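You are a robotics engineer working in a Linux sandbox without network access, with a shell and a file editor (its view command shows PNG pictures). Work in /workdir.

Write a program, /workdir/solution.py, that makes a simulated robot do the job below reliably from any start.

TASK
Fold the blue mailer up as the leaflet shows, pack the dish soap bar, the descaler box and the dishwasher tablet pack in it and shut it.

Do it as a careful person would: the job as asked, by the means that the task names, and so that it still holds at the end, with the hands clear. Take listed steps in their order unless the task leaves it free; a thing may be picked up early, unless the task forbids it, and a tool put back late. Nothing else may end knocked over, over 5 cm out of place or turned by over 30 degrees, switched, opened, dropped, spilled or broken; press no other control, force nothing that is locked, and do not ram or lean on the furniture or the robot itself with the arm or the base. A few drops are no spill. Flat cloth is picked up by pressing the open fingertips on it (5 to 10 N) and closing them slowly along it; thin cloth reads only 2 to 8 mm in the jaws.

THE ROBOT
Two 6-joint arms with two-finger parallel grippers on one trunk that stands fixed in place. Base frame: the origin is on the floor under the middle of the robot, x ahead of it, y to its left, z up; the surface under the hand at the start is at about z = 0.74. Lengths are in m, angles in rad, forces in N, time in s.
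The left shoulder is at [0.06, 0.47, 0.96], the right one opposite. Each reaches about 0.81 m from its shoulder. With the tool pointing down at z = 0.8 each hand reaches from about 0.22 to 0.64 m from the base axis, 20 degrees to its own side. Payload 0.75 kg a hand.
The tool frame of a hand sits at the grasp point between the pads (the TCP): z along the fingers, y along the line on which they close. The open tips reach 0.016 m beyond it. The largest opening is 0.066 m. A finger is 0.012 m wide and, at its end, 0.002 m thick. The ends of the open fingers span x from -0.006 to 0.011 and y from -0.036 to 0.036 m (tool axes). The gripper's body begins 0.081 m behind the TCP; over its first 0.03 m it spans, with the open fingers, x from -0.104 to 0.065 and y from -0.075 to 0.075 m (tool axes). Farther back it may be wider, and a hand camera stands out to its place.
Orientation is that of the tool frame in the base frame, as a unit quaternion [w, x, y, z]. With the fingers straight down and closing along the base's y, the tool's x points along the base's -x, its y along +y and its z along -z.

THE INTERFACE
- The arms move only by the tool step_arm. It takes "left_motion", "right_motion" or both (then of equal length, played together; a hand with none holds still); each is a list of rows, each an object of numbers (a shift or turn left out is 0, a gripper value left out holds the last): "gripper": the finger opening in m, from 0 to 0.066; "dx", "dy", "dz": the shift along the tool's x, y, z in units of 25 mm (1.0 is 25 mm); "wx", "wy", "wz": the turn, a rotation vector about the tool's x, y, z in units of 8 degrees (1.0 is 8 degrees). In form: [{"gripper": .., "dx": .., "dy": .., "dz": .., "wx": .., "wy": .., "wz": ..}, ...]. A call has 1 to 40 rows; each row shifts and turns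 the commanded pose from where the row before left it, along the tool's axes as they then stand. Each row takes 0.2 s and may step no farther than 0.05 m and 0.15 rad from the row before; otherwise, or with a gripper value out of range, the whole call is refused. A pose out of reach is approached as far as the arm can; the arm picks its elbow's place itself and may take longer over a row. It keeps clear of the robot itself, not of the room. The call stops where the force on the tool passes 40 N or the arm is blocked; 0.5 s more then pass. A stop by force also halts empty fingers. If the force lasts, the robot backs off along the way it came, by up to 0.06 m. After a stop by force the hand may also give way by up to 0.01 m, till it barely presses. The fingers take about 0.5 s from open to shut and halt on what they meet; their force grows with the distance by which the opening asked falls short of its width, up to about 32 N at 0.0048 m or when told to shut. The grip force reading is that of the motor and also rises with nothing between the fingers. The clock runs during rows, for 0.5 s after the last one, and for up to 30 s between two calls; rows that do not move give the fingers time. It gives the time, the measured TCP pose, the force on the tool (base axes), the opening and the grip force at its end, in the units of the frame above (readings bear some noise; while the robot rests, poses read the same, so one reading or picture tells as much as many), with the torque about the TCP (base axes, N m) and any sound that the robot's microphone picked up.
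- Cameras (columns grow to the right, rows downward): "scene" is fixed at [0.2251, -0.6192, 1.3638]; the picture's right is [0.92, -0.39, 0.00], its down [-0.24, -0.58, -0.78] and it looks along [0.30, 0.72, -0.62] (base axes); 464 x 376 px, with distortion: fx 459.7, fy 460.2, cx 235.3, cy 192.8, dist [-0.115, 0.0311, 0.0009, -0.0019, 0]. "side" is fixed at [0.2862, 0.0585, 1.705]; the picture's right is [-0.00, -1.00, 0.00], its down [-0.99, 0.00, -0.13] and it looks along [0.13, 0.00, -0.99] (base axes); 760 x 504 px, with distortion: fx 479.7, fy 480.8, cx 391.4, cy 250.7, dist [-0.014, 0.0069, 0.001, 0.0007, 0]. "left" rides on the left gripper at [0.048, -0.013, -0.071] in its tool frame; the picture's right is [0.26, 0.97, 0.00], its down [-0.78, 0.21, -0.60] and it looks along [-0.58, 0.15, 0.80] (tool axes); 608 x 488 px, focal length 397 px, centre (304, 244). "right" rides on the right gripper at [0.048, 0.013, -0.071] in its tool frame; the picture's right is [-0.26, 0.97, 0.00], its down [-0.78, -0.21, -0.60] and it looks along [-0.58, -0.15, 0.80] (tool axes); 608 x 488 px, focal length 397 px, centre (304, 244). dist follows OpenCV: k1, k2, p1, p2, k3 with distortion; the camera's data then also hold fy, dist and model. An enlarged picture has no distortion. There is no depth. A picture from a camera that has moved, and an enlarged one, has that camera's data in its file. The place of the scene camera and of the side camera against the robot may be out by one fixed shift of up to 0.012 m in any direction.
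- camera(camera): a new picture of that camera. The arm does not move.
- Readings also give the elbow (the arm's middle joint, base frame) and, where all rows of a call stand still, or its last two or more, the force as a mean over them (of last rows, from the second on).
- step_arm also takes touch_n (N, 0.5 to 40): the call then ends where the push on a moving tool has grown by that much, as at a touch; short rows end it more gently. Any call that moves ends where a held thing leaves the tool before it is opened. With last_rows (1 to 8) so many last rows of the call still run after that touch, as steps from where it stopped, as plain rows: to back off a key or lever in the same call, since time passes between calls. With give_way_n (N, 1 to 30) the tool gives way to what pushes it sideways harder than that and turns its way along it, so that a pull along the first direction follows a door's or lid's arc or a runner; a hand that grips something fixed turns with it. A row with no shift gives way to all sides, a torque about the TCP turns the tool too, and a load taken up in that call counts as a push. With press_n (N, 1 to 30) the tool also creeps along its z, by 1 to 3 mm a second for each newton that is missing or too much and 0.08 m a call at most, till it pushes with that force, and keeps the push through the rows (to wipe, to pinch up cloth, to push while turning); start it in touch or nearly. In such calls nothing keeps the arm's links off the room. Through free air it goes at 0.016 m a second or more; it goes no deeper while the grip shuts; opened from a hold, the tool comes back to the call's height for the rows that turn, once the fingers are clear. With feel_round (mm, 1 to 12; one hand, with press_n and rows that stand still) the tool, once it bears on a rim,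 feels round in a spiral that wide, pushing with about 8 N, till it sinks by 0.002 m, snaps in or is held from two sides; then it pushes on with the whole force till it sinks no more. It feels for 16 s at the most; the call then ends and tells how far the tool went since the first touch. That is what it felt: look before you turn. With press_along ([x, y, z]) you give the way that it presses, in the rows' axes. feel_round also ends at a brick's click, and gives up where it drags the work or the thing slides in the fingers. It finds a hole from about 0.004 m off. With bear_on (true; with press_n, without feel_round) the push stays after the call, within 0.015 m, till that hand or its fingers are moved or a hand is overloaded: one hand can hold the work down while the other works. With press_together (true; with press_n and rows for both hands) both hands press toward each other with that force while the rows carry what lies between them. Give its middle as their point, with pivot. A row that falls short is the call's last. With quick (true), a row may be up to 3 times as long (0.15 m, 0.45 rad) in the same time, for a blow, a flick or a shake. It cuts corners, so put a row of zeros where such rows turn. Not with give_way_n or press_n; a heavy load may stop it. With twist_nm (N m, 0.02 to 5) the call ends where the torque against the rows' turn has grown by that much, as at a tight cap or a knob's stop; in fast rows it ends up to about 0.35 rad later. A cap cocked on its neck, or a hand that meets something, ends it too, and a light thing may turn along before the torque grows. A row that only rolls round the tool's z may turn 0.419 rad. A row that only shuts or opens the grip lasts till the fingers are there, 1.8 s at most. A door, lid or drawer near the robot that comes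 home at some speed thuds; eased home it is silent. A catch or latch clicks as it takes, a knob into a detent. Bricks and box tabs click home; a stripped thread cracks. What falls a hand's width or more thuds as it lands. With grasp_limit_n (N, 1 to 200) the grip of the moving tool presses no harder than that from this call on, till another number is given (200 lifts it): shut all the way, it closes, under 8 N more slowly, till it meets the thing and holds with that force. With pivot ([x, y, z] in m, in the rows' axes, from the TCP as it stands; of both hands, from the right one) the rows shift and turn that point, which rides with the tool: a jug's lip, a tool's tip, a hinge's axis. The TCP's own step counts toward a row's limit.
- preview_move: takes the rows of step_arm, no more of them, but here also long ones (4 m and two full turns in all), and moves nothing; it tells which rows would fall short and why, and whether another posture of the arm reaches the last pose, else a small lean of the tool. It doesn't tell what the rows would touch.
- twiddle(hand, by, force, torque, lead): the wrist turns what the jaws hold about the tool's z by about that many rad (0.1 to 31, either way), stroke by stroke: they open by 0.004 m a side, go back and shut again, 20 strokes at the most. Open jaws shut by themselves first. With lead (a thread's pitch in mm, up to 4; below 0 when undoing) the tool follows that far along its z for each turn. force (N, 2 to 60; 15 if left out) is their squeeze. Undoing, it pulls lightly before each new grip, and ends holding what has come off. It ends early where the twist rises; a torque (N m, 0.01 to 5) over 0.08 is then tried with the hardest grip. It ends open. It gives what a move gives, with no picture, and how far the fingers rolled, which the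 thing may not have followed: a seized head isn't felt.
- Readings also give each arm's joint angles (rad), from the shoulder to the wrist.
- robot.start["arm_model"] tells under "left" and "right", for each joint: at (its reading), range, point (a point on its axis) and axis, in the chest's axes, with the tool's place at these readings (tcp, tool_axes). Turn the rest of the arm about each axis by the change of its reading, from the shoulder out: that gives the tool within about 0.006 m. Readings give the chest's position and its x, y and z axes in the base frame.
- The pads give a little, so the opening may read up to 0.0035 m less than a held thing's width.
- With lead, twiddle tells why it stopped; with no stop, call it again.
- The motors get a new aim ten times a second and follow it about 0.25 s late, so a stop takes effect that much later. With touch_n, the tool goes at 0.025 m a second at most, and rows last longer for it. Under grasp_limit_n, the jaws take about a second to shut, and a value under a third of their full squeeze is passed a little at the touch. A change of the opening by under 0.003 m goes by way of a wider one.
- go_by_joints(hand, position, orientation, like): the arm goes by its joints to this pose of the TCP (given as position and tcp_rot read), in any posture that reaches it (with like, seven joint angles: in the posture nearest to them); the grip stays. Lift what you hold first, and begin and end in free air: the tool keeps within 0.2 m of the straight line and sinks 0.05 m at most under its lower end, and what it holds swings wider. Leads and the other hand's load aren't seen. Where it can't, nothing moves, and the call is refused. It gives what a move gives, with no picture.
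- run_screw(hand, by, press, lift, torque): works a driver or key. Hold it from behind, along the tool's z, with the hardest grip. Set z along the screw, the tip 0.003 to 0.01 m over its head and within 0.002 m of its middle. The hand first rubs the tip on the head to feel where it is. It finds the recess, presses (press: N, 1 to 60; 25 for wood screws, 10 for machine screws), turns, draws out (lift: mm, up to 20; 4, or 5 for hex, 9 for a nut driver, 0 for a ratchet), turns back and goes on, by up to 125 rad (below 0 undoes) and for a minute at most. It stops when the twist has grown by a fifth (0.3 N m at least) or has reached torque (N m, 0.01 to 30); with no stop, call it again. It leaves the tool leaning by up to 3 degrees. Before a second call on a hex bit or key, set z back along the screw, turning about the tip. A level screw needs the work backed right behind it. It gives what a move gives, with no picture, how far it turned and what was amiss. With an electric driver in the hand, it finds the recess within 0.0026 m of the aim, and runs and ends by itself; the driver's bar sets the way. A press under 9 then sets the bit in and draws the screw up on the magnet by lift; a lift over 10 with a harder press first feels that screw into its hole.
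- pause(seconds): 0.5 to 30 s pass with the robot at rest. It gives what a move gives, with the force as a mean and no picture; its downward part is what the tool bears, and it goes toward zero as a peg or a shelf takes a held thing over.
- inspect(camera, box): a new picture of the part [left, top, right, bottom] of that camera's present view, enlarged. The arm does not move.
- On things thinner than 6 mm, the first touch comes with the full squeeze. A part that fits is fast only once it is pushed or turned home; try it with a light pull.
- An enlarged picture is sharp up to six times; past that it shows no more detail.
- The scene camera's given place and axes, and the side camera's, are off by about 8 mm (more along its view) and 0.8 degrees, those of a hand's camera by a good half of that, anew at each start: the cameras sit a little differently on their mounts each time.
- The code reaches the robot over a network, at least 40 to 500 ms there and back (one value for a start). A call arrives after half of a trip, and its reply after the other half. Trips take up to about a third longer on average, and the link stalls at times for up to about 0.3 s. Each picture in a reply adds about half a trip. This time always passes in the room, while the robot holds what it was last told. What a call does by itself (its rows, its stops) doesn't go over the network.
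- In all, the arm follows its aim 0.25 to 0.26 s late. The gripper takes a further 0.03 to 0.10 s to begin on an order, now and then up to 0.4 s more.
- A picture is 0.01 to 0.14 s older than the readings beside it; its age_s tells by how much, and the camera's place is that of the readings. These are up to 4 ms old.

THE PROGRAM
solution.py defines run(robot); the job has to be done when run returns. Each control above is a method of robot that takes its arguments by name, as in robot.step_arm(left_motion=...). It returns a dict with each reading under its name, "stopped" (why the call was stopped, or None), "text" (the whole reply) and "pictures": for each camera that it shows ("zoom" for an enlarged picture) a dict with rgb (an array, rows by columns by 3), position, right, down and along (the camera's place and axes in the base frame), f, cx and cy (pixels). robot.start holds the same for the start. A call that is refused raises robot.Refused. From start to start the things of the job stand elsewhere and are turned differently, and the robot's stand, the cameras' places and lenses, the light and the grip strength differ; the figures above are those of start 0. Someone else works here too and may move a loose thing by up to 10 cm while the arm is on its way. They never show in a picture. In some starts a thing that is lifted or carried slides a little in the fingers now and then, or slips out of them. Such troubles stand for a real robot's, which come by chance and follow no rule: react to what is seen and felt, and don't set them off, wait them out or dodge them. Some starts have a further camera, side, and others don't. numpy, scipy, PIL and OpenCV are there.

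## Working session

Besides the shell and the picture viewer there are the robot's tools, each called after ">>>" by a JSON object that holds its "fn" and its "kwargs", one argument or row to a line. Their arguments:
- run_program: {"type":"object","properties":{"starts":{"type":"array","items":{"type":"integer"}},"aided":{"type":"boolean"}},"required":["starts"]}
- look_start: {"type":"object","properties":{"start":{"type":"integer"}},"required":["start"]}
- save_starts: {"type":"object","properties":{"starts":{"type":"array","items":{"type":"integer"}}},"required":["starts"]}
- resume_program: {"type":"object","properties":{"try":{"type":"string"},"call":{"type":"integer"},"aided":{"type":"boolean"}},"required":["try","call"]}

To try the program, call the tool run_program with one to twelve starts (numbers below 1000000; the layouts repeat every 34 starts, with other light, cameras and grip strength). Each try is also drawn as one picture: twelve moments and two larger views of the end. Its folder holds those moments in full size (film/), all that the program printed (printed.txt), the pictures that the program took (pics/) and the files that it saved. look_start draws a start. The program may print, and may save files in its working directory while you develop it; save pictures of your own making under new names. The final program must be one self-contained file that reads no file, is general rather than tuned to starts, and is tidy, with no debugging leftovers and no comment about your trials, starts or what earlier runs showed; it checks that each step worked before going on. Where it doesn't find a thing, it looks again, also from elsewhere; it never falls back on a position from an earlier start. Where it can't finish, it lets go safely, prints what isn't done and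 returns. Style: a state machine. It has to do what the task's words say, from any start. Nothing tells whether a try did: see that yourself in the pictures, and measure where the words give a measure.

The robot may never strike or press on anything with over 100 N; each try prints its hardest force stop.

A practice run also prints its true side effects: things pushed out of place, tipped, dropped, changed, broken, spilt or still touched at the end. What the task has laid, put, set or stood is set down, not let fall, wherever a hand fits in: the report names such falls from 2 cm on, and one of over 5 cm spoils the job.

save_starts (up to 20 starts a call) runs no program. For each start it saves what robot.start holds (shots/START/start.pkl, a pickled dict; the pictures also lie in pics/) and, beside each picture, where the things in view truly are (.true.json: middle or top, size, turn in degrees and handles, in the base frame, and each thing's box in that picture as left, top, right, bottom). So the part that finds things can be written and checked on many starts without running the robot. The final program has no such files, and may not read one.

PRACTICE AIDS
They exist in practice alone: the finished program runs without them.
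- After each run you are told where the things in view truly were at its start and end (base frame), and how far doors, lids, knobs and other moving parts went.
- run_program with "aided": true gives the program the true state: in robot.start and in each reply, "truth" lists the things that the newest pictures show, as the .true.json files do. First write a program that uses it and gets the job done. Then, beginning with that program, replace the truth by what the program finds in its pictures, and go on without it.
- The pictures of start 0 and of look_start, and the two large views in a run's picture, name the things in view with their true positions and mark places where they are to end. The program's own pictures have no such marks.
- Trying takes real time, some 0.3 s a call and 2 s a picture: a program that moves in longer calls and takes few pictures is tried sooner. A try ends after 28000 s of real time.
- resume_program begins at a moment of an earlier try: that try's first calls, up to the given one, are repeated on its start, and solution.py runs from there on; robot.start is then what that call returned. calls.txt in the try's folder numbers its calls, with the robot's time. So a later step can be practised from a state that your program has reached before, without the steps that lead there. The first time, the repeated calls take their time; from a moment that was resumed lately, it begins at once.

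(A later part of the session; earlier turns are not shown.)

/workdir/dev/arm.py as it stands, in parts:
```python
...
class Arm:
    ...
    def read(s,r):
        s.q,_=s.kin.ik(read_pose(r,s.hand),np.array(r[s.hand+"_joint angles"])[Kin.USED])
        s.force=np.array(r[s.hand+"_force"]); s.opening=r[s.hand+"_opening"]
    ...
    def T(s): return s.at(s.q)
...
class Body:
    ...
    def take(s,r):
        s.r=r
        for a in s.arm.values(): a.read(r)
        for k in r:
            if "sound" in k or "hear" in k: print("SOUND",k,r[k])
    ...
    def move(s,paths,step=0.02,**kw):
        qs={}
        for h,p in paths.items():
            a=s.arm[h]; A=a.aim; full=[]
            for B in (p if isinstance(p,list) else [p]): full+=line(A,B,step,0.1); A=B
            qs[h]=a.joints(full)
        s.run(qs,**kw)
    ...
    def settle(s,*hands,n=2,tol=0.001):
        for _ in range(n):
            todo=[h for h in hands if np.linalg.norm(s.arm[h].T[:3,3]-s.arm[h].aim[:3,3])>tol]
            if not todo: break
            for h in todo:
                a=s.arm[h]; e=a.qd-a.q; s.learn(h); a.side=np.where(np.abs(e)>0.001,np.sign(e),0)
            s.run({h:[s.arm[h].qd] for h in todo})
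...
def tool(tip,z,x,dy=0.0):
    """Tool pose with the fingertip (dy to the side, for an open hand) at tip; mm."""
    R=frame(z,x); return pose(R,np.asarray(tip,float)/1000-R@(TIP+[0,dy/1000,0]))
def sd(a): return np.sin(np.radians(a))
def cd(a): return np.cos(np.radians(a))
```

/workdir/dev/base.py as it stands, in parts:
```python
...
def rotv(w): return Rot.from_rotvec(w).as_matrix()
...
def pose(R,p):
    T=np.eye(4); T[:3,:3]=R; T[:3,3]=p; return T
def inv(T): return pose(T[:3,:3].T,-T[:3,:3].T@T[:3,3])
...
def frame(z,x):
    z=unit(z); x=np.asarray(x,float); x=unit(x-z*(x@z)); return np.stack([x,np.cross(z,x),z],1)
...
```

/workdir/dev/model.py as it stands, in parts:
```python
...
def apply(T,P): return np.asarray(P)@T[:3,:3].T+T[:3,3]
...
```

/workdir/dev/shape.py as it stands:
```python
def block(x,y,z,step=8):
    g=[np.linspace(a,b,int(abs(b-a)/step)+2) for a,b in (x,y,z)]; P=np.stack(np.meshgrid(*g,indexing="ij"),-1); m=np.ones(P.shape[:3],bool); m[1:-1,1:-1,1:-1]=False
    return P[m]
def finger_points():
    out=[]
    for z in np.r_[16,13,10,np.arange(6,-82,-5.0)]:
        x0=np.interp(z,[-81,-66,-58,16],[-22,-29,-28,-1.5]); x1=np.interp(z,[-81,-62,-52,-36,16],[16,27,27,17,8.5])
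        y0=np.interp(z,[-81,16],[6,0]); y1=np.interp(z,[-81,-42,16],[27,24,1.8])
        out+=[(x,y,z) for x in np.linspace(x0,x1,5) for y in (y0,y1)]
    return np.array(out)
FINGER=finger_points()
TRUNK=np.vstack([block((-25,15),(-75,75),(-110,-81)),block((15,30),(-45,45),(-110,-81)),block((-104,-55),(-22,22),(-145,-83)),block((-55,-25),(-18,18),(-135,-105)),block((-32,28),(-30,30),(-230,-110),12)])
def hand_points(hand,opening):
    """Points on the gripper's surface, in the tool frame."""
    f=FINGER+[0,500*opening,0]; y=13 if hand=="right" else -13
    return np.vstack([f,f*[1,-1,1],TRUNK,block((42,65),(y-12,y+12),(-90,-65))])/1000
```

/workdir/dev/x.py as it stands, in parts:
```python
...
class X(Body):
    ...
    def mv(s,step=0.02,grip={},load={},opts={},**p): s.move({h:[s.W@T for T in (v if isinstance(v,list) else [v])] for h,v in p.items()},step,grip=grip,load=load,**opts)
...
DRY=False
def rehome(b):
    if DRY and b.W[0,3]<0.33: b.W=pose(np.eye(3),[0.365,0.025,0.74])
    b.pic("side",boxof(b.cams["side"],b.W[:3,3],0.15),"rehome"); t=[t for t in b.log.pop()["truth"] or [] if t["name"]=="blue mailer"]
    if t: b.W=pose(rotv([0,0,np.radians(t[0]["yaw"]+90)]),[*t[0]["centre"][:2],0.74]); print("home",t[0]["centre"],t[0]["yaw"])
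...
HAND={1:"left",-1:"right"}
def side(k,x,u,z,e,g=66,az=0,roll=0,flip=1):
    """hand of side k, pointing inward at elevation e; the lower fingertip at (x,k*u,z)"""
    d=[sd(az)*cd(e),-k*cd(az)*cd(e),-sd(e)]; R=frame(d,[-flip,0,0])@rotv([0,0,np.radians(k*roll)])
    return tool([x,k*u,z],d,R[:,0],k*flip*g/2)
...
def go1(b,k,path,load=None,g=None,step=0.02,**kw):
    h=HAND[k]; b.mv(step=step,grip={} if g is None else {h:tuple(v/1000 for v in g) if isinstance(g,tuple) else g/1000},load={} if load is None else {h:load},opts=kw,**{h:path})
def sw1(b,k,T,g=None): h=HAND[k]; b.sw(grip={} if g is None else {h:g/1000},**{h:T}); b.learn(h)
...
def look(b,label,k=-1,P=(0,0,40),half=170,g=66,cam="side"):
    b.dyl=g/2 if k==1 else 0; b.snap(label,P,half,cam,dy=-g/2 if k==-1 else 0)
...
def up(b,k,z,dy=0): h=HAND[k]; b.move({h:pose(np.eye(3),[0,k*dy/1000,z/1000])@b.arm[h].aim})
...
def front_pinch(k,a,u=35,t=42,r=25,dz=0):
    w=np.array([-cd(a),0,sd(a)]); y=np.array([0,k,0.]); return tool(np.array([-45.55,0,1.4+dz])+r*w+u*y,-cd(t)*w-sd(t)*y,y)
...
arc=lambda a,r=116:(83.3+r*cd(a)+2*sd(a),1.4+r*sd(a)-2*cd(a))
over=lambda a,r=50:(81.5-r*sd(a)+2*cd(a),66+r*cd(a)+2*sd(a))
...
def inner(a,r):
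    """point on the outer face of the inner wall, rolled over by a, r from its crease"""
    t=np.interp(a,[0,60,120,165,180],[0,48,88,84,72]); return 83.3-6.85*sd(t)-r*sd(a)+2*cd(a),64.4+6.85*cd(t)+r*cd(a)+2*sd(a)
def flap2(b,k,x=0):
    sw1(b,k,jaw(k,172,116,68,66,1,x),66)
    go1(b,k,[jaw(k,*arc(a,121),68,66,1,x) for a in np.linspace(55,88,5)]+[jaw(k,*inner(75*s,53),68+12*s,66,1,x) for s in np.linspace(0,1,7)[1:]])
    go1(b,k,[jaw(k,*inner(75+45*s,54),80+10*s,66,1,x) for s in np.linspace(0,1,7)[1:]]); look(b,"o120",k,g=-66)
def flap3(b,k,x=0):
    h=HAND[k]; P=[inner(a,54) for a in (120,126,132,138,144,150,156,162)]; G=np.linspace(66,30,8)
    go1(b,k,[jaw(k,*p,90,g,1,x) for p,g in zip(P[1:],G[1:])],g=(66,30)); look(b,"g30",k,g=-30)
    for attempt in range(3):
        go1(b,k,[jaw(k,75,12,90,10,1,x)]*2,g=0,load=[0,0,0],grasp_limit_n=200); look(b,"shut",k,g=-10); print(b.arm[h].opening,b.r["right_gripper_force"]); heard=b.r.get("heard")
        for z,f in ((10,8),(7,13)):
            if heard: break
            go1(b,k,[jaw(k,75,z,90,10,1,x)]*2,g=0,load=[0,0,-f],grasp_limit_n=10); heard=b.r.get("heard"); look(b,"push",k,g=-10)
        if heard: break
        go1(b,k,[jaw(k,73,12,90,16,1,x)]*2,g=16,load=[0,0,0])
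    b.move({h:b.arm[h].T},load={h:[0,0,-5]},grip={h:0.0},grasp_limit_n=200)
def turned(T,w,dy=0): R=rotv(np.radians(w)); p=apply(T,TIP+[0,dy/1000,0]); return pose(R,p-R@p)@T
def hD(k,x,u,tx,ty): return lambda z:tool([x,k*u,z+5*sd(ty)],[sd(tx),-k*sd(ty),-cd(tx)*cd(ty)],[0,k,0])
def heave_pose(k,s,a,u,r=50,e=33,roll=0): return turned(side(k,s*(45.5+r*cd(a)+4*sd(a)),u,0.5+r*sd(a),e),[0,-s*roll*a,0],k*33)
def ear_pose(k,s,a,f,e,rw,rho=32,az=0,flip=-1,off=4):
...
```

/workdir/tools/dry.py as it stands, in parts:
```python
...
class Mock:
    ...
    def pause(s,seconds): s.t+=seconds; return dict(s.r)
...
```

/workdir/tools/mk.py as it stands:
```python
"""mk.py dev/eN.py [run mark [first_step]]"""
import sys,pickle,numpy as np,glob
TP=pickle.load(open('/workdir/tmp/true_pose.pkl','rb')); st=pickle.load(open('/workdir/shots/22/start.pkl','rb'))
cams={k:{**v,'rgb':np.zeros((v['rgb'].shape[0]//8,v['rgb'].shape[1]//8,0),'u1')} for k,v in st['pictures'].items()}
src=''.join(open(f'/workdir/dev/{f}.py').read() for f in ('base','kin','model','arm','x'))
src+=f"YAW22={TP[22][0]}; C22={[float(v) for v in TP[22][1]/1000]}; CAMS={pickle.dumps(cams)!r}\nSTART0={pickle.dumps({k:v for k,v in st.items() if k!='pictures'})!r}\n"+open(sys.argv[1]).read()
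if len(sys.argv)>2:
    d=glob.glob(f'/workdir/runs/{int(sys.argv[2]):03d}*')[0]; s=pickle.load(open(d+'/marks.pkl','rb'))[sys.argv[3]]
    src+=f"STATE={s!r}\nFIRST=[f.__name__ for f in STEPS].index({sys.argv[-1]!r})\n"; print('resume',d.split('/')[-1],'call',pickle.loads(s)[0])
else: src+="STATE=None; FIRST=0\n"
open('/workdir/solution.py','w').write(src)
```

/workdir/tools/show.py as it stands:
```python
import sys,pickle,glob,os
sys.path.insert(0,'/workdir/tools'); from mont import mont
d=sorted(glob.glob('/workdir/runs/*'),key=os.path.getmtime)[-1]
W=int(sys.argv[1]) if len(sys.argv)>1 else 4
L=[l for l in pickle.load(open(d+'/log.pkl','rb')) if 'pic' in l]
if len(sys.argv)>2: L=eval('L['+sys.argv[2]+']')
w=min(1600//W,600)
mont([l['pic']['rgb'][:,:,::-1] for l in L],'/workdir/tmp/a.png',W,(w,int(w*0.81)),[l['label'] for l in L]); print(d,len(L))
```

>>> {"fn": "resume_program", "kwargs": {
  "try": "021_start22",
  "call": 19,
  "aided": true
}}

```text
start 22: the program ran to its end; ended at 170 s after 127 calls; force stops 0; side effects: none; picture: runs/047_start22/film.png
truly, at the start (base frame, m): blue mailer middle [0.305, 0.025, 0.741], turned -91.0 degrees; dish soap bar middle [0.287, 0.337, 0.749], turned -31.0 degrees; blue mailer inside top [0.309, 0.025, 0.743], turned -91.0 degrees; descaler box middle [0.521, 0.192, 0.748], turned -110.0 degrees; dishwasher tablet pack middle [0.476, -0.189, 0.748], turned -54.0 degrees; vent tube middle [0.442, 0.425, 0.8], turned -90.0 degrees; vent tube middle [0.372, 0.425, 0.8], turned -90.0 degrees; vent tube middle [0.512, 0.425, 0.8], turned -90.0 degrees; blue mailer right wall top middle [0.303, -0.125, 0.741], turned to -0.0 degrees (shut 90.0, open 0.0); blue mailer right outer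 wall middle [0.304, -0.09, 0.741], turned to -0.0 degrees (shut 90.0, open 0.0); blue mailer right back ear middle [0.379, -0.075, 0.741], turned to 0.0 degrees (shut 90.0, open 0.0); blue mailer right inner wall middle [0.303, -0.159, 0.741], turned to -0.0 degrees (shut 90.0, open 0.0); blue mailer right front ear middle [0.229, -0.074, 0.741], turned to -0.0 degrees (shut 90.0, open 0.0); blue mailer right lid wing middle [0.456, -0.071, 0.741], turned to 0.0 degrees (shut 90.0, open 0.0); blue mailer back wall middle [0.382, 0.024, 0.741], turned to -0.0 degrees (shut 90.0, open 0.0); blue mailer front wall middle [0.228, 0.026, 0.741], turned to 0.0 degrees (shut 90.0, open 0.0)
truly, at the end (base frame, m): blue mailer middle [0.37, 0.029, 0.742], turned -87.0 degrees; dish soap bar middle [0.287, 0.337, 0.749], turned -31.0 degrees; blue mailer inside top [0.374, 0.029, 0.743], turned -87.0 degrees; descaler box middle [0.521, 0.195, 0.748], turned -110.0 degrees; dishwasher tablet pack middle [0.258, -0.302, 0.748], turned 0.0 degrees; blue mailer left lid wing middle [0.422, 0.126, 0.847], turned to 0.1 degrees (shut 90.0, open 0.0); blue mailer left back ear middle [0.416, 0.131, 0.771], turned to -6.2 degrees (shut 90.0, open 0.0); blue mailer left front ear middle [0.314, 0.125, 0.771], turned to -13.3 degrees (shut 90.0, open 0.0); blue mailer left wall top middle [0.362, 0.178, 0.742], turned to 1.2 degrees (shut 90.0, open 0.0); blue mailer left outer wall middle [0.364, 0.143, 0.741], turned to -0.0 degrees (shut 90.0, open 0.0); blue mailer left inner wall middle [0.361, 0.212, 0.742], turned to -0.0 degrees (shut 90.0, open 0.0); blue mailer front wall middle [0.323, 0.026, 0.773], turned to 87.4 degrees (shut 90.0, open 0.0); blue mailer right front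 ear middle [0.325, -0.073, 0.771], turned to -11.1 degrees (shut 90.0, open 0.0); blue mailer lid middle [0.427, 0.032, 0.848], turned to 1.2 degrees (shut 90.0, open 0.0); blue mailer back wall middle [0.419, 0.031, 0.773], turned to 83.1 degrees (shut 90.0, open 0.0); blue mailer tuck flap middle [0.435, 0.032, 0.919], turned to -0.5 degrees (shut 90.0, open 0.0)
truly, parts that move: blue mailer right wall top turns from 90 (shut) to 0 (open) degrees: -0 at the start, -0 to 1 on the way, 1 at the end; blue mailer right outer wall turns from 90 (shut) to 0 (open) degrees: -0 at the start, -0.2 to 0.3 on the way, 0.1 at the end; blue mailer right back ear turns from 90 (shut) to 0 (open) degrees: 0 at the start, -20.9 to 36.9 on the way, -2.2 at the end; blue mailer right inner wall turns from 90 (shut) to 0 (open) degrees: -0 at the start, -0 to 1.1 on the way, 1 at the end; blue mailer right front ear turns from 90 (shut) to 0 (open) degrees: -0 at the start, -33.5 to 35.3 on the way, -11.1 at the end; blue mailer right lid wing turns from 90 (shut) to 0 (open) degrees: 0 at the start, 0 to 1.5 on the way, 1.5 at the end; blue mailer back wall turns from 90 (shut) to 0 (open) degrees: -0 at the start, -0 to 145.5 on the way, 83.1 at the end; blue mailer front wall turns from 90 (shut) to 0 (open) degrees: 0 at the start, 0 to 150.4 on the way, 87.4 at the end
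back=129
a142 L 1 137 6 / 2 -2 23 R 16 -36 40 / 2 -1 3 | Ltop=2 M[1 1 2] y-1 t0 back=134
134.2
a150 L 1 137 6 / 2 -3 24 R 16 -36 38 / 4 1 4 | Lback ear=-2 Ltop=2 M[1 1 2] y-1 t0 back=136
136.5
a158 L 1 137 6 / 2 -3 24 R 16 -36 35 / 4 0 7 | Lback ear=-4 Ltop=2 M[1 1 2] y-1 t0 Rback ear=-4 back=138
138.6
a164 L 1 137 6 / 1 -3 24 R 15 -36 33 / 4 -0 9 | Lback ear=-7 Ltop=2 M[1 1 2] y-1 t0 Rback ear=-7 back=140
140.5
a170 L 1 137 6 / 3 -2 24 R 16 -35 30 / 5 -1 11 | Lback ear=-12 Ltop=2 M[1 1 2] y-1 t0 Rback ear=-12 back=143
142.7
off L 1 137 6 / 2 -2 23 R 82 -159 45 / 3 1 -2 | Lback ear=-6 Ltop=2 M[-2  0  2] y-2 t0 Rback ear=-2 Rwing=2
wait L 1 137 6 / 1 -3 25 R 82 -160 46 / 3 2 -2 | Lback ear=-6 Ltop=2 M[-2  0  2] y-2 t0 Rback ear=-2 Rwing=2
wait L 1 137 6 / 1 -3 25 R 82 -160 47 / 2 1 -2 | Lback ear=-6 Ltop=2 M[-2  0  2] y-2 t0 Rback ear=-2 Rwing=2
home [0.357, 0.026, 0.742] -92.0
135 L 0 138 6 / 0 0 26 R -11 -5 48 / -3 -0 2 | Lback ear=-6 Ltop=2 M[10  3  4] y2 t1 Rback ear=-2 Rfront ear=9 back=84 front=125
a142 L 0 138 6 / 1 -1 26 R -7 -3 41 / -1 -1 2 | Lback ear=-6 Ltop=2 M[10  3  3] y2 t1 Rback ear=-2 Rfront ear=4 back=84 front=131
131.1
a150 L 0 138 6 / 1 -2 25 R -3 -3 37 / -2 0 7 | Lback ear=-6 Lfront ear=-2 Ltop=2 M[10  3  2] y2 t0 Rback ear=-2 back=84 front=137
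136.7
a158 L 0 138 6 / 2 -2 24 R -1 -3 34 / -6 -9 10 | Lback ear=-6 Lfront ear=-6 Ltop=2 M[10  3  2] y2 t0 Rback ear=-2 Rfront ear=-5 back=84 front=140
140.8
a164 L 0 139 6 / 1 -3 24 R 2 -3 31 / -7 -11 13 | Lback ear=-6 Lfront ear=-14 Ltop=2 M[10  4  2] y2 t0 Rback ear=-2 Rfront ear=-14 back=84 front=144
144.3
a170 L 0 139 6 / 1 -1 24 R 4 -2 29 / -8 -13 16 | Lback ear=-6 Lfront ear=-21 Ltop=2 M[10  4  1] y2 t0 Rback ear=-2 Rfront ear=-22 back=84 front=147
147.4
off L 0 139 6 / 1 -2 26 R -73 -8 117 / 1 -0 -3 | Lback ear=-6 Lfront ear=-13 Ltop=2 M[11  4  2] y2 t0 Rfront ear=-11 back=84 front=88
wait L 0 139 6 / 1 -2 25 R -73 -7 119 / 1 2 -1 | Lback ear=-6 Lfront ear=-13 Ltop=2 M[11  4  2] y2 t0 Rfront ear=-11 back=84 front=88
wait L 0 139 6 / 1 -1 25 R -74 -6 122 / -1 -1 -1 | Lback ear=-6 Lfront ear=-13 Ltop=2 M[11  4  2] y2 t0 Rfront ear=-11 back=84 front=88
free L 1 136 77 / -0 1 -2 R -74 -6 123 / 0 -2 -2 | Lback ear=-6 Lfront ear=-13 M[13  3  2] y3 t0 Rfront ear=-11 back=83 front=87
free L 1 136 77 / -0 1 -2 R -74 -6 123 / 0 -2 -2 | Lback ear=-6 Lfront ear=-13 M[13  3  2] y3 t0 Rfront ear=-11 back=83 front=87
marks {'front1': 19, 'back1': 50, 'back2': 75, 'back3': 89, 'front2': 113, 'end': 146}
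```

```bash
cd /workdir
cat > dev/e22.py <<'E'
def jaw(k,u,z,e,g,inner,x=0,lean=13):
    x=x-6; T=side(k,x,u,z,e,-g if inner else g,flip=-1); p=np.array([x,k*u,z])/1000; R=rotv(T[:3,1]*np.radians(lean)); return pose(R,p-R@p)@T
def tipped(k,a):
    R=rotv([np.radians(k*a),0,0]); p=np.array([0,-k*(0.217 if k<0 else 0.0847),0]); return pose(R,p-R@p)
def hp(k,r=40,u=36): return front_pinch(k,87,r=r,u=u,t=42)
def pinch(b,k):
    h=HAND[k]; rehome(b); sw1(b,k,hp(k,105,95),50); go1(b,k,[hp(k,85,70),hp(k)]); b.settle(h,n=1); go1(b,k,[hp(k)]*2,g=0); go1(b,k,hp(k),load=[0,0,-12]); look(b,"pinched",g=0); rehome(b)
def slant(k,tip,e,lean,flip,roll=0):
    d=cd(lean)*np.array([0,-k*cd(e),-sd(e)])+[sd(lean),0,0]; R=frame(d,[-flip,0,0])@rotv([0,0,np.radians(k*roll)]); return tool(tip,d,R[:,0])
def earpt(k,s,a,f,rw,rho=30,off=4):
    w=np.array([s*cd(a),0,sd(a)]); n=np.array([-s*sd(a),0,cd(a)]); y=np.array([0,k,0.])
    return np.array([s*45.55,k*79.9,1.4])+rw*w+rho*(cd(f)*y+sd(f)*n)-off*(-sd(f)*y+cd(f)*n)
def sweep(b,k,s,a,rw,e,lean,flip,f0=-40,end=145):
    at=lambda f:slant(k,earpt(k,s,a,f,rw),e,lean,flip)
    sw1(b,k,pose(np.eye(3),[0,k*0.07,0.03])@at(f0),0); go1(b,k,[pose(np.eye(3),[0,k*0.035,0])@at(f0),at(f0)]); look(b,"ear start",k,g=0)
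    go1(b,k,[at(f) for f in np.linspace(f0+10,end,14)]); b.take(b.robot.pause(seconds=1)); look(b,"ear peak",k,g=0)
    go1(b,k,[at(f) for f in np.linspace(end-15,60,7)]+[pose(np.eye(3),[0,k*0.06,0.03])@at(60)]); look(b,"ear off",k,g=0)
def ears(b,k): sweep(b,k,-1,87,24,35,11,1); sweep(b,k,1,84,24,35,8,-1)
def fork(b,k):
    h,o=HAND[k],HAND[-k]; A=12 if k<0 else 20; rehome(b); grip=inv(b.W)@b.arm[o].aim
    def under(a,tilt,out=0,dz=0): u,z=arc(a); p=apply(tipped(k,tilt),[0,k*(u+out)/1000,(z+dz)/1000])*1000; return jaw(k,k*p[1],p[2],33,66,0)
    sw1(b,k,under(0,A,50,10),66); go1(b,-k,[tipped(k,a)@grip for a in np.linspace(0,A,5)[1:]],load=[0,0,-1]); look(b,"tilted",g=0)
    go1(b,k,[under(0,A,40,-24),under(0,A,0,-24)]); look(b,"fork",k); S=np.linspace(0,1,9)[1:]
    b.mv(step=0.1,load={o:[0,0,-12]},**{o:[tipped(k,A*(1-s))@grip for s in S],h:[under(-10+65*s,A*(1-s)) for s in S]}); look(b,"down",k)
def roll1(b,k):
    x=0
    go1(b,k,[jaw(k,*arc(a),33,66,0,x) for a in np.linspace(60,88,5)]); look(b,"88",k)
    go1(b,k,[jaw(k,*over(a),33,66,0,x) for a in np.linspace(10,70,5)]); look(b,"o70",k)
    go1(b,k,[jaw(k,*over(a),33,66,0,x) for a in np.linspace(55,10,4)]+[jaw(k,*arc(a),33,66,0,x) for a in (80,70,60)]+[jaw(k,190,110,33,66,0,x),jaw(k,200,130,33,66,0,x)],step=0.03); look(b,"off",k); rehome(b)
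def roll2(b,k):
    flap2(b,k); flap3(b,k); go1(b,k,[jaw(k,75,20,90,10,1)]*2,g=45,load=[0,0,0]); go1(b,k,[jaw(k,78,100,90,10,1,-10),jaw(k,150,130,80,10,1,-25)]); look(b,"latched")
    go1(b,-k,[hp(-k)]*2,g=50,load=[0,0,0]); go1(b,-k,[hp(-k,85,70),hp(-k,120,130)]); look(b,"let go",g=0)
def pinchL(b):
    look(b,"begin"); b.ang={"back":85,"lid":5,"front":87}; b.avoid=["lid","tuck","left wing","right wing"]; go1(b,-1,pose(np.eye(3),[0,-0.15,0])@inv(b.W)@b.arm["right"].aim); pinch(b,1)
def earsR(b): ears(b,-1)
def forkR(b): fork(b,-1)
def roll1R(b): roll1(b,-1)
def roll2R(b): roll2(b,-1)
def pinchR(b):
    b.ang.update({"right outer":90,"right top":90,"right inner":90}); b.avoid+=["right top"]; pinch(b,-1)
def earsL(b): ears(b,1)
def forkL(b): fork(b,1)
def roll1L(b): roll1(b,1)
def roll2L(b): roll2(b,1); look(b,"end",cam="scene",half=150)
STEPS=[pinchL,earsR,forkR,roll1R,roll2R,pinchR,earsL,forkL,roll1L,roll2L]
E
python3 tools/mk.py dev/e22.py 47 end pinchL && time python3 tools/dry.py
```

```text
resume 047_start22 call 146

dry ok 83 calls 176 s  call 6 ['earsR:515', 'ears:498'] gap 9000 plate -10 low 38 {}
  call 12 ['earsR:515', 'ears:498'] gap 9000 plate 57 low 15 {'r:right wing': 8}
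  call 24 ['roll2R:518', 'roll2:511'] gap 14 plate 43 low 38 {}
  call 44 ['pinchR:520', 'pinch:487'] gap 9000 plate 49 low 37 {'r:right top': 4}
  call 45 ['pinchR:520', 'pinch:487'] gap 9000 plate 50 low 38 {'r:right top': 3}
  call 46 ['pinchR:520', 'pinch:487'] gap 9000 plate 50 low 38 {'r:right top': 3}
  call 53 ['earsL:521', 'ears:498'] gap 9000 plate 50 low 15 {'l:left wing': 8}
  call 56 ['forkL:522', 'fork:502'] gap 9000 plate 48 low 38 {'r:right top': 0}
  call 58 ['forkL:522', 'fork:504'] gap 9000 plate 49 low 38 {'r:right top': 0}
  call 65 ['roll2L:524', 'roll2:511'] gap 14 plate 45 low 38 {}
  call 82 ['roll2L:524', 'roll2:512'] gap 9000 plate 50 low 37 {'r:right top': 4}
  call 83 ['roll2L:524', 'roll2:512'] gap 9000 plate 49 low 52 {'r:right top': 8}

real	0m12.852s
user	0m9.412s
sys	0m1.278s
```

```bash
cd /workdir; python3 - <<'E'
s=open('dev/e22.py').read()
s=s.replace("def hp(k,r=40,u=36): return front_pinch(k,87,r=r,u=u,t=42)","def hp(k,r=None,u=None): return front_pinch(k,87,r=r or (32 if k>0 else 45),u=u or (42 if k>0 else 33),t=42)")
s=s.replace("sw1(b,k,pose(np.eye(3),[0,k*0.07,0.03])@at(f0),0); go1(b,k,[","up(b,k,40); sw1(b,k,pose(np.eye(3),[0,k*0.09,0.10])@at(f0),0); go1(b,k,[pose(np.eye(3),[0,k*0.06,0.03])@at(f0),")
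s+='''
def flap2(b,k,x=0):
    sw1(b,k,jaw(k,172,116,68,66,1,x),66)
    go1(b,k,[jaw(k,*arc(a,121),68,66,1,x) for a in np.linspace(55,88,5)]+[jaw(k,*inner(75*s,53),68+9*s,66,1,x) for s in np.linspace(0,1,7)[1:]])
    go1(b,k,[jaw(k,*inner(75+45*s,54),77+7*s,66,1,x) for s in np.linspace(0,1,7)[1:]]); look(b,"o120",k,g=-66)
def flap3(b,k,x=0):
    h=HAND[k]; P=[inner(a,54) for a in (120,126,132,138,144,150,156,162)]; G=np.linspace(66,30,8); E=np.linspace(84,90,8)
    go1(b,k,[jaw(k,*p,e,g,1,x) for p,g,e in zip(P[1:],G[1:],E[1:])],g=(66,30)); look(b,"g30",k,g=-30)
    for attempt in range(2):
        go1(b,k,[jaw(k,75,12,90,10,1,x)]*2,g=0,load=[0,0,0],grasp_limit_n=200); look(b,"shut",k,g=-10); print(b.arm[h].opening); heard=b.r.get("heard")
        for z,f in ((10,8),(7,13)):
            if heard: break
            go1(b,k,[jaw(k,75,z,90,10,1,x)]*2,g=0,load=[0,0,-f],grasp_limit_n=10); heard=b.r.get("heard"); look(b,"push",k,g=-10)
        if heard or DRY: break
        go1(b,k,[jaw(k,73,12,90,16,1,x)]*2,g=16,load=[0,0,0])
    else: raise RuntimeError("no click")
    b.move({h:b.arm[h].T},load={h:[0,0,-5]},grip={h:0.0},grasp_limit_n=200)
'''
open('dev/e22.py','w').write(s)
E
python3 tools/mk.py dev/e22.py 47 end pinchL && time python3 tools/dry.py
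```

```text
resume 047_start22 call 146

dry ok 69 calls 165 s  call 14 ['earsR:515', 'ears:498'] gap 9000 plate 58 low 15 {'r:right wing': 8}
  call 48 ['earsL:521', 'ears:498'] gap 9000 plate 50 low 15 {'l:left wing': 8}
  call 51 ['forkL:522', 'fork:502'] gap 9000 plate 48 low 44 {'r:right top': 1}
  call 53 ['forkL:522', 'fork:504'] gap 9000 plate 49 low 43 {'r:right top': 1}

real	0m9.891s
user	0m9.064s
sys	0m0.471s
```

>>> {"fn": "resume_program", "kwargs": {
  "try": "047_start22",
  "call": 146,
  "aided": true
}}

```text
start 22: the program ran to its end; ended at 344 s after 121 calls; force stops 0; side effects: none; picture: runs/048_start22/film.png
truly, at the start (base frame, m): blue mailer middle [0.305, 0.025, 0.741], turned -91.0 degrees; dish soap bar middle [0.287, 0.337, 0.749], turned -31.0 degrees; blue mailer inside top [0.309, 0.025, 0.743], turned -91.0 degrees; descaler box middle [0.521, 0.192, 0.748], turned -110.0 degrees; dishwasher tablet pack middle [0.476, -0.189, 0.748], turned -54.0 degrees; vent tube middle [0.442, 0.425, 0.8], turned -90.0 degrees; vent tube middle [0.372, 0.425, 0.8], turned -90.0 degrees; vent tube middle [0.512, 0.425, 0.8], turned -90.0 degrees; blue mailer right wall top middle [0.303, -0.125, 0.741], turned to -0.0 degrees (shut 90.0, open 0.0); blue mailer right outer wall middle [0.304, -0.09, 0.741], turned to -0.0 degrees (shut 90.0, open 0.0); blue mailer right back ear middle [0.379, -0.075, 0.741], turned to 0.0 degrees (shut 90.0, open 0.0); blue mailer right inner wall middle [0.303, -0.159, 0.741], turned to -0.0 degrees (shut 90.0, open 0.0); blue mailer right front ear middle [0.229, -0.074, 0.741], turned to -0.0 degrees (shut 90.0, open 0.0); blue mailer right lid wing middle [0.456,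 -0.071, 0.741], turned to 0.0 degrees (shut 90.0, open 0.0); blue mailer back wall middle [0.382, 0.024, 0.741], turned to -0.0 degrees (shut 90.0, open 0.0); blue mailer front wall middle [0.228, 0.026, 0.741], turned to 0.0 degrees (shut 90.0, open 0.0)
truly, at the end (base frame, m): blue mailer middle [0.37, 0.029, 0.741], turned -85.0 degrees; dish soap bar middle [0.287, 0.337, 0.749], turned -31.0 degrees; blue mailer inside top [0.374, 0.029, 0.743], turned -85.0 degrees; descaler box middle [0.521, 0.194, 0.748], turned -110.0 degrees; dishwasher tablet pack middle [0.258, -0.302, 0.748], turned 0.0 degrees; blue mailer right wall top middle [0.378, -0.051, 0.805], turned to 84.0 degrees (shut 90.0, open 0.0); blue mailer left wall top middle [0.363, 0.109, 0.805], turned to 80.2 degrees (shut 90.0, open 0.0); blue mailer right front ear middle [0.35, -0.054, 0.772], turned to 89.3 degrees (shut 90.0, open 0.0); blue mailer right outer wall middle [0.378, -0.054, 0.773], turned to 89.5 degrees (shut 90.0, open 0.0); blue mailer right inner wall middle [0.377, -0.047, 0.775], turned to 95.3 degrees (shut 90.0, open 0.0); blue mailer left lid wing middle [0.433, 0.13, 0.844], turned to 0.0 degrees (shut 90.0, open 0.0); blue mailer right lid wing middle [0.45, -0.059, 0.844], turned to 1.2 degrees (shut 90.0, open 0.0); blue mailer left front ear middle [0.335, 0.106, 0.772], turned to 89.3 degrees (shut 90.0, open 0.0); blue mailer left outer wall middle [0.362, 0.112, 0.773], turned to 89.6 degrees (shut 90.0, open 0.0); blue mailer left inner wall middle [0.363, 0.105, 0.775], turned to 99.0 degrees (shut 90.0, open 0.0); blue mailer right back ear middle [0.412, -0.048, 0.775], turned to 89.2 degrees (shut 90.0, open 0.0)
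truly, parts that move: blue mailer right wall top turns from 90 (shut) to 0 (open) degrees: -0 at the start, -0 to 96.4 on the way, 84 at the end; blue mailer right outer wall turns from 90 (shut) to 0 (open) degrees: -0 at the start, -0 to 90.4 on the way, 89.5 at the end; blue mailer right back ear turns from 90 (shut) to 0 (open) degrees: 0 at the start, -22.2 to 140.7 on the way, 89.2 at the end; blue mailer right inner wall turns from 90 (shut) to 0 (open) degrees: -0 at the start, -0 to 111.8 on the way, 95.3 at the end; blue mailer right front ear turns from 90 (shut) to 0 (open) degrees: -0 at the start, -34.7 to 134.4 on the way, 89.3 at the end; blue mailer right lid wing turns from 90 (shut) to 0 (open) degrees: 0 at the start, 0 to 1.5 on the way, 1.2 at the end; blue mailer back wall turns from 90 (shut) to 0 (open) degrees: -0 at the start, -0 to 146 on the way, 75.2 at the end; blue mailer front wall turns from 90 (shut) to 0 (open) degrees: 0 at the start, 0 to 150.7 on the way, 86.6 at the end
outer=90 Rtop=81 front=85
home [0.372, 0.033, 0.742] -87.0
tilted L -8 208 150 / 2 -1 -2 R -51 -52 59 / 0 0 1 | Lfront ear=75 M[-3 -6 27] y4 t18 Rback ear=89 Rfront ear=89 Rinner=98 Router=90 Rtop=81 back=76 front=85
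fork L -9 155 131 / -2 0 2 R -51 -52 59 / 1 1 2 | Lfront ear=75 M[-3 -6 27] y4 t18 Rback ear=89 Rfront ear=89 Rinner=98 Router=90 Rtop=81 back=76 front=85
down L -7 118 150 / -2 2 1 R -50 -37 46 / -5 -10 18 | Linner=8 Louter=45 Ltop=9 M[-3 -3  1] y4 t0 Rback ear=89 Rfront ear=89 Rinner=98 Router=90 Rtop=81 back=76 front=87
88 L -5 57 173 / -2 3 2 R -50 -37 46 / -4 -8 18 | Linner=7 Louter=79 Ltop=8 M[-3 -3  2] y4 t0 Rback ear=89 Rfront ear=89 Rinner=98 Router=90 Rtop=81 back=76 front=87
o70 L -3 1 144 / -1 2 2 R -50 -37 46 / -4 -7 18 | Linner=14 Louter=90 Ltop=53 M[-3 -3  1] y4 t0 Rback ear=89 Rfront ear=89 Rinner=98 Router=90 Rtop=81 front=87
off L -6 167 187 / 2 -2 -1 R -50 -37 46 / -3 -7 18 | Lfront ear=82 M[-3 -3  2] y4 t0 Rback ear=89 Rfront ear=89 Rinner=98 Router=90 Rtop=81 back=76 front=87
home [0.369, 0.03, 0.742] -86.0
o120 L -5 92 37 / -1 4 3 R -46 -32 46 / -2 -5 16 | Lback ear=90 Lfront ear=90 Linner=24 Louter=90 Ltop=91 M[1 2 2] y5 t0 Rfront ear=89 Rinner=98 Router=90 Rtop=81 back=76 front=87
g30 L -4 87 19 / -1 2 2 R -46 -32 46 / -2 -5 17 | Lback ear=90 Lfront ear=90 Linner=66 Louter=90 Ltop=92 M[1 2 1] y5 t0 Rback ear=89 Rfront ear=89 Rinner=98 Router=90 Rtop=81 front=87
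shut L -3 85 19 / 1 -1 4 R -46 -32 46 / -2 -5 15 | Lback ear=89 Lfront ear=89 Linner=111 Louter=90 Ltop=69 M[2 1 2] y4 t0 Rback ear=89 Rfront ear=89 Rinner=98 Router=90 Rtop=81 front=87
0.0084
SOUND heard click
push L -2 85 17 / -0 2 16 R -46 -32 46 / -2 -4 15 | Lback ear=89 Lfront ear=89 Linner=100 Louter=90 Ltop=80 M[2 1 1] y4 t0 Rback ear=89 Rfront ear=89 Rinner=98 Router=90 Rtop=81 front=87
latched L -31 154 131 / 2 -2 -0 R -13 -31 48 / -2 -4 16 | Lfront ear=89 Linner=99 Ltop=80 M[2 2 2] y4 t0 Rback ear=89 Rfront ear=89 Rinner=98 Router=90 Rtop=81 back=75 front=87
let go L -32 155 131 / 1 -2 0 R -51 -128 122 / 3 1 -2 | Lfront ear=89 Linner=99 Louter=90 Ltop=80 M[ 1 -1  1] y5 t0 Rback ear=89 Rfront ear=89 Rinner=95 Router=90 Rtop=84
end L -32 155 131 / 1 -2 0 R -18 -128 124 / 3 1 -2 | Lfront ear=89 Linner=99 Louter=90 Ltop=80 M[ 1 -1  1] y5 t0 Rback ear=89 Rfront ear=89 Rinner=95 Router=90 Rtop=84
marks {'pinchL': 146, 'earsR': 156, 'forkR': 174, 'roll1R': 182, 'roll2R': 189, 'pinchR': 207, 'earsL': 215, 'forkL': 233, 'roll1L': 241, 'roll2L': 248, 'end': 267}
```

```bash
cd /workdir; head -42 runs/048_start22/printed.txt | cut -c1-190; python3 tools/show.py 6
```

```text
begin L 1 136 77 / -0 1 -2 R -74 27 123 / 0 -2 -2 | Lback ear=-7 Lfront ear=-14 M[11  4  2] y3 t0 Rfront ear=-14 back=84 front=88
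home [0.368, 0.03, 0.742] -87.0
pinched L -49 44 34 / 2 -4 6 R -98 -154 118 / 1 3 -1 | Lback ear=-7 Lfront ear=-14 M[-2  3  1] y2 t0 Rfront ear=-14 back=82 front=86
home [0.365, 0.033, 0.742] -88.0
ear start L -47 41 34 / 1 -3 7 R -70 -103 21 / -1 -2 2 | Lback ear=-7 Lfront ear=-14 M[0 0 2] y2 t0 Rback ear=-2 Rfront ear=-14 back=82 front=86
ear peak L -47 42 34 / -0 -1 8 R -21 -63 24 / -1 -2 2 | Lback ear=-7 Lfront ear=-14 M[1 1 2] y2 t0 Rback ear=-2 Rfront ear=134 back=82 front=86
ear off L -47 42 34 / 0 -2 7 R -23 -159 55 / 2 1 -2 | Lback ear=-7 Lfront ear=-14 M[0 1 2] y2 t0 Rback ear=-2 Rfront ear=73 back=82 front=86
ear start L -47 42 34 / -1 -2 7 R 72 -102 21 / -3 -1 1 | Lback ear=-7 Lfront ear=-14 M[0 1 1] y2 t0 Rback ear=3 Rfront ear=73 back=83 front=86
ear peak L -47 43 34 / 0 -2 7 R 30 -62 24 / -3 -4 1 | Lfront ear=-14 M[0 2 1] y2 t0 Rback ear=141 Rfront ear=73 back=78 front=86
ear off L -47 43 34 / 1 -1 8 R 26 -159 56 / 2 1 -2 | Lback ear=-7 Lfront ear=-14 M[0 2 2] y2 t0 Rback ear=76 Rfront ear=73 back=78 front=86
home [0.365, 0.035, 0.742] -88.0
tilted L -45 49 67 / 3 -2 -2 R -4 -220 132 / 3 2 -2 | Lback ear=-7 Lfront ear=-14 Louter=4 Ltop=2 M[ 2  2 39] y3 t14 Rfront ear=73 back=78 front=80
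fork L -45 49 67 / 1 -2 -3 R -7 -161 116 / -1 -1 2 | Lback ear=-7 Lfront ear=-14 Louter=4 Ltop=2 M[ 2  2 39] y3 t14 Rback ear=76 Rfront ear=73 back=78 front=80
down L -45 40 33 / -6 11 24 R -5 -119 150 / -2 -3 1 | Lback ear=-7 Lfront ear=-14 M[2 0 2] y2 t0 Rfront ear=82 Rinner=8 Router=45 Rtop=9 back=78 front=87
88 L -45 40 33 / -6 10 22 R -5 -55 172 / -2 -3 1 | Lback ear=-7 Lfront ear=-14 M[2 0 2] y2 t0 Rfront ear=88 Rinner=8 Router=80 Rtop=9 back=76 front=87
o70 L -45 40 33 / -4 9 20 R -4 -1 143 / -1 -3 2 | Lfront ear=-14 M[ 2 -1  1] y2 t0 Rback ear=90 Rfront ear=90 Rinner=13 Router=90 Rtop=55 back=76 front=87
off L -45 39 33 / -4 8 20 R -6 -163 187 / 2 2 -2 | Lback ear=-7 Lfront ear=-14 M[ 2 -1  2] y2 t0 Rfront ear=82 Rtop=25 back=76 front=87
home [0.367, 0.034, 0.742] -88.0
o120 L -46 39 33 / -2 6 18 R -6 -93 35 / -2 -4 3 | Lback ear=-7 Lfront ear=-14 M[ 1 -2  1] y2 t0 Rback ear=89 Rfront ear=89 Rinner=22 Router=88 Rtop=94 back=75 front=86
g30 L -46 39 33 / -3 4 18 R -7 -86 17 / -1 -2 1 | Lback ear=-7 Lfront ear=-14 M[ 1 -2  2] y2 t0 Rback ear=89 Rfront ear=89 Rinner=60 Router=90 Rtop=96 back=74 front=86
shut L -45 39 33 / -2 3 17 R -2 -84 18 / 4 6 -0 | Lback ear=-7 Lfront ear=-14 M[4 0 2] y4 t0 Rback ear=89 Rfront ear=89 Rinner=112 Router=90 Rtop=68 back=73 front=86
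0.0081
SOUND heard click
push L -45 39 33 / -2 2 15 R -2 -85 16 / 2 0 14 | Lback ear=-7 Lfront ear=-14 M[4 0 1] y4 t0 Rback ear=89 Rfront ear=89 Rinner=99 Router=90 Rtop=81 back=73 front=86
latched L -45 39 33 / -1 4 16 R -31 -120 135 / 2 4 -1 | Lback ear=-7 Lfront ear=-14 M[ 3 -1  2] y3 t0 Rfront ear=89 Rinner=98 Router=90 Rtop=81 back=73 front=86
let go L -53 132 121 / 1 -1 -1 R -32 -154 130 / 2 2 -1 | Lfront ear=-14 M[ 3 -1  1] y3 t0 Rback ear=89 Rfront ear=89 Rinner=98 Router=90 Rtop=81
home [0.37, 0.033, 0.741] -87.0
pinched L -54 134 122 / 2 -1 -1 R -47 -33 46 / -1 -1 14 | Lfront ear=-14 M[2 0 2] y3 t0 Rback ear=89 Rfront ear=89 Rinner=98 Router=90 Rtop=81 back=73 front=86
home [0.372, 0.033, 0.742] -87.0
ear start L -71 102 24 / -1 1 1 R -49 -33 46 / -0 -2 14 | Lfront ear=-14 M[0 0 2] y4 t1 Rback ear=89 Rfront ear=89 Rinner=98 Router=90 Rtop=81 back=73 front=86
ear peak L -23 61 26 / -1 3 1 R -49 -33 46 / -1 -2 14 | Lback ear=-7 Lfront ear=139 M[0 0 2] y4 t1 Rback ear=89 Rfront ear=89 Rinner=98 Router=90 Rtop=81 back=73 front=86
ear off L -22 159 57 / 2 -2 -3 R -49 -33 46 / -0 -2 14 | Lback ear=-7 Lfront ear=75 M[0 0 2] y4 t1 Rback ear=89 Rfront ear=89 Rinner=98 Router=90 Rtop=81 front=86
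ear start L 81 114 21 / -2 7 2 R -49 -33 46 / -1 -3 15 | Lback ear=-20 M[0 0 2] y3 t1 Rback ear=89 Rfront ear=89 Rinner=98 Router=90 Rtop=81 front=86
ear peak L 28 60 26 / -3 4 1 R -49 -33 46 / 0 -1 14 | Lback ear=140 Lfront ear=75 M[0 0 2] y3 t0 Rfront ear=89 Rinner=98 Router=90 Rtop=81 back=76 front=85
ear off L 25 156 58 / 2 -1 -3 R -49 -33 46 / -0 -2 13 | Lback ear=76 M[0 0 2] y3 t0 Rback ear=89 Rfront ear=89 Rinner=98 Router=90 Rtop=81 front=85
home [0.372, 0.033, 0.742] -87.0
tilted L -8 208 150 / 2 -1 -2 R -51 -52 59 / 0 0 1 | Lfront ear=75 M[-3 -6 27] y4 t18 Rback ear=89 Rfront ear=89 Rinner=98 Router=90 Rtop=81 back=76 front=85
fork L -9 155 131 / -2 0 2 R -51 -52 59 / 1 1 2 | Lfront ear=75 M[-3 -6 27] y4 t18 Rback ear=89 Rfront ear=89 Rinner=98 Router=90 Rtop=81 back=76 front=85
down L -7 118 150 / -2 2 1 R -50 -37 46 / -5 -10 18 | Linner=8 Louter=45 Ltop=9 M[-3 -3  1] y4 t0 Rback ear=89 Rfront ear=89 Rinner=98 Router=90 Rtop=81 back=76 front=87
88 L -5 57 173 / -2 3 2 R -50 -37 46 / -4 -8 18 | Linner=7 Louter=79 Ltop=8 M[-3 -3  2] y4 t0 Rback ear=89 Rfront ear=89 Rinner=98 Router=90 Rtop=81 back=76 front=87
o70 L -3 1 144 / -1 2 2 R -50 -37 46 / -4 -7 18 | Linner=14 Louter=90 Ltop=53 M[-3 -3  1] y4 t0 Rback ear=89 Rfront ear=89 Rinner=98 Router=90 Rtop=81 front=87
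off L -6 167 187 / 2 -2 -1 R -50 -37 46 / -3 -7 18 | Lfront ear=82 M[-3 -3  2] y4 t0 Rback ear=89 Rfront ear=89 Rinner=98 Router=90 Rtop=81 back=76 front=87
/workdir/runs/048_start22 40
```

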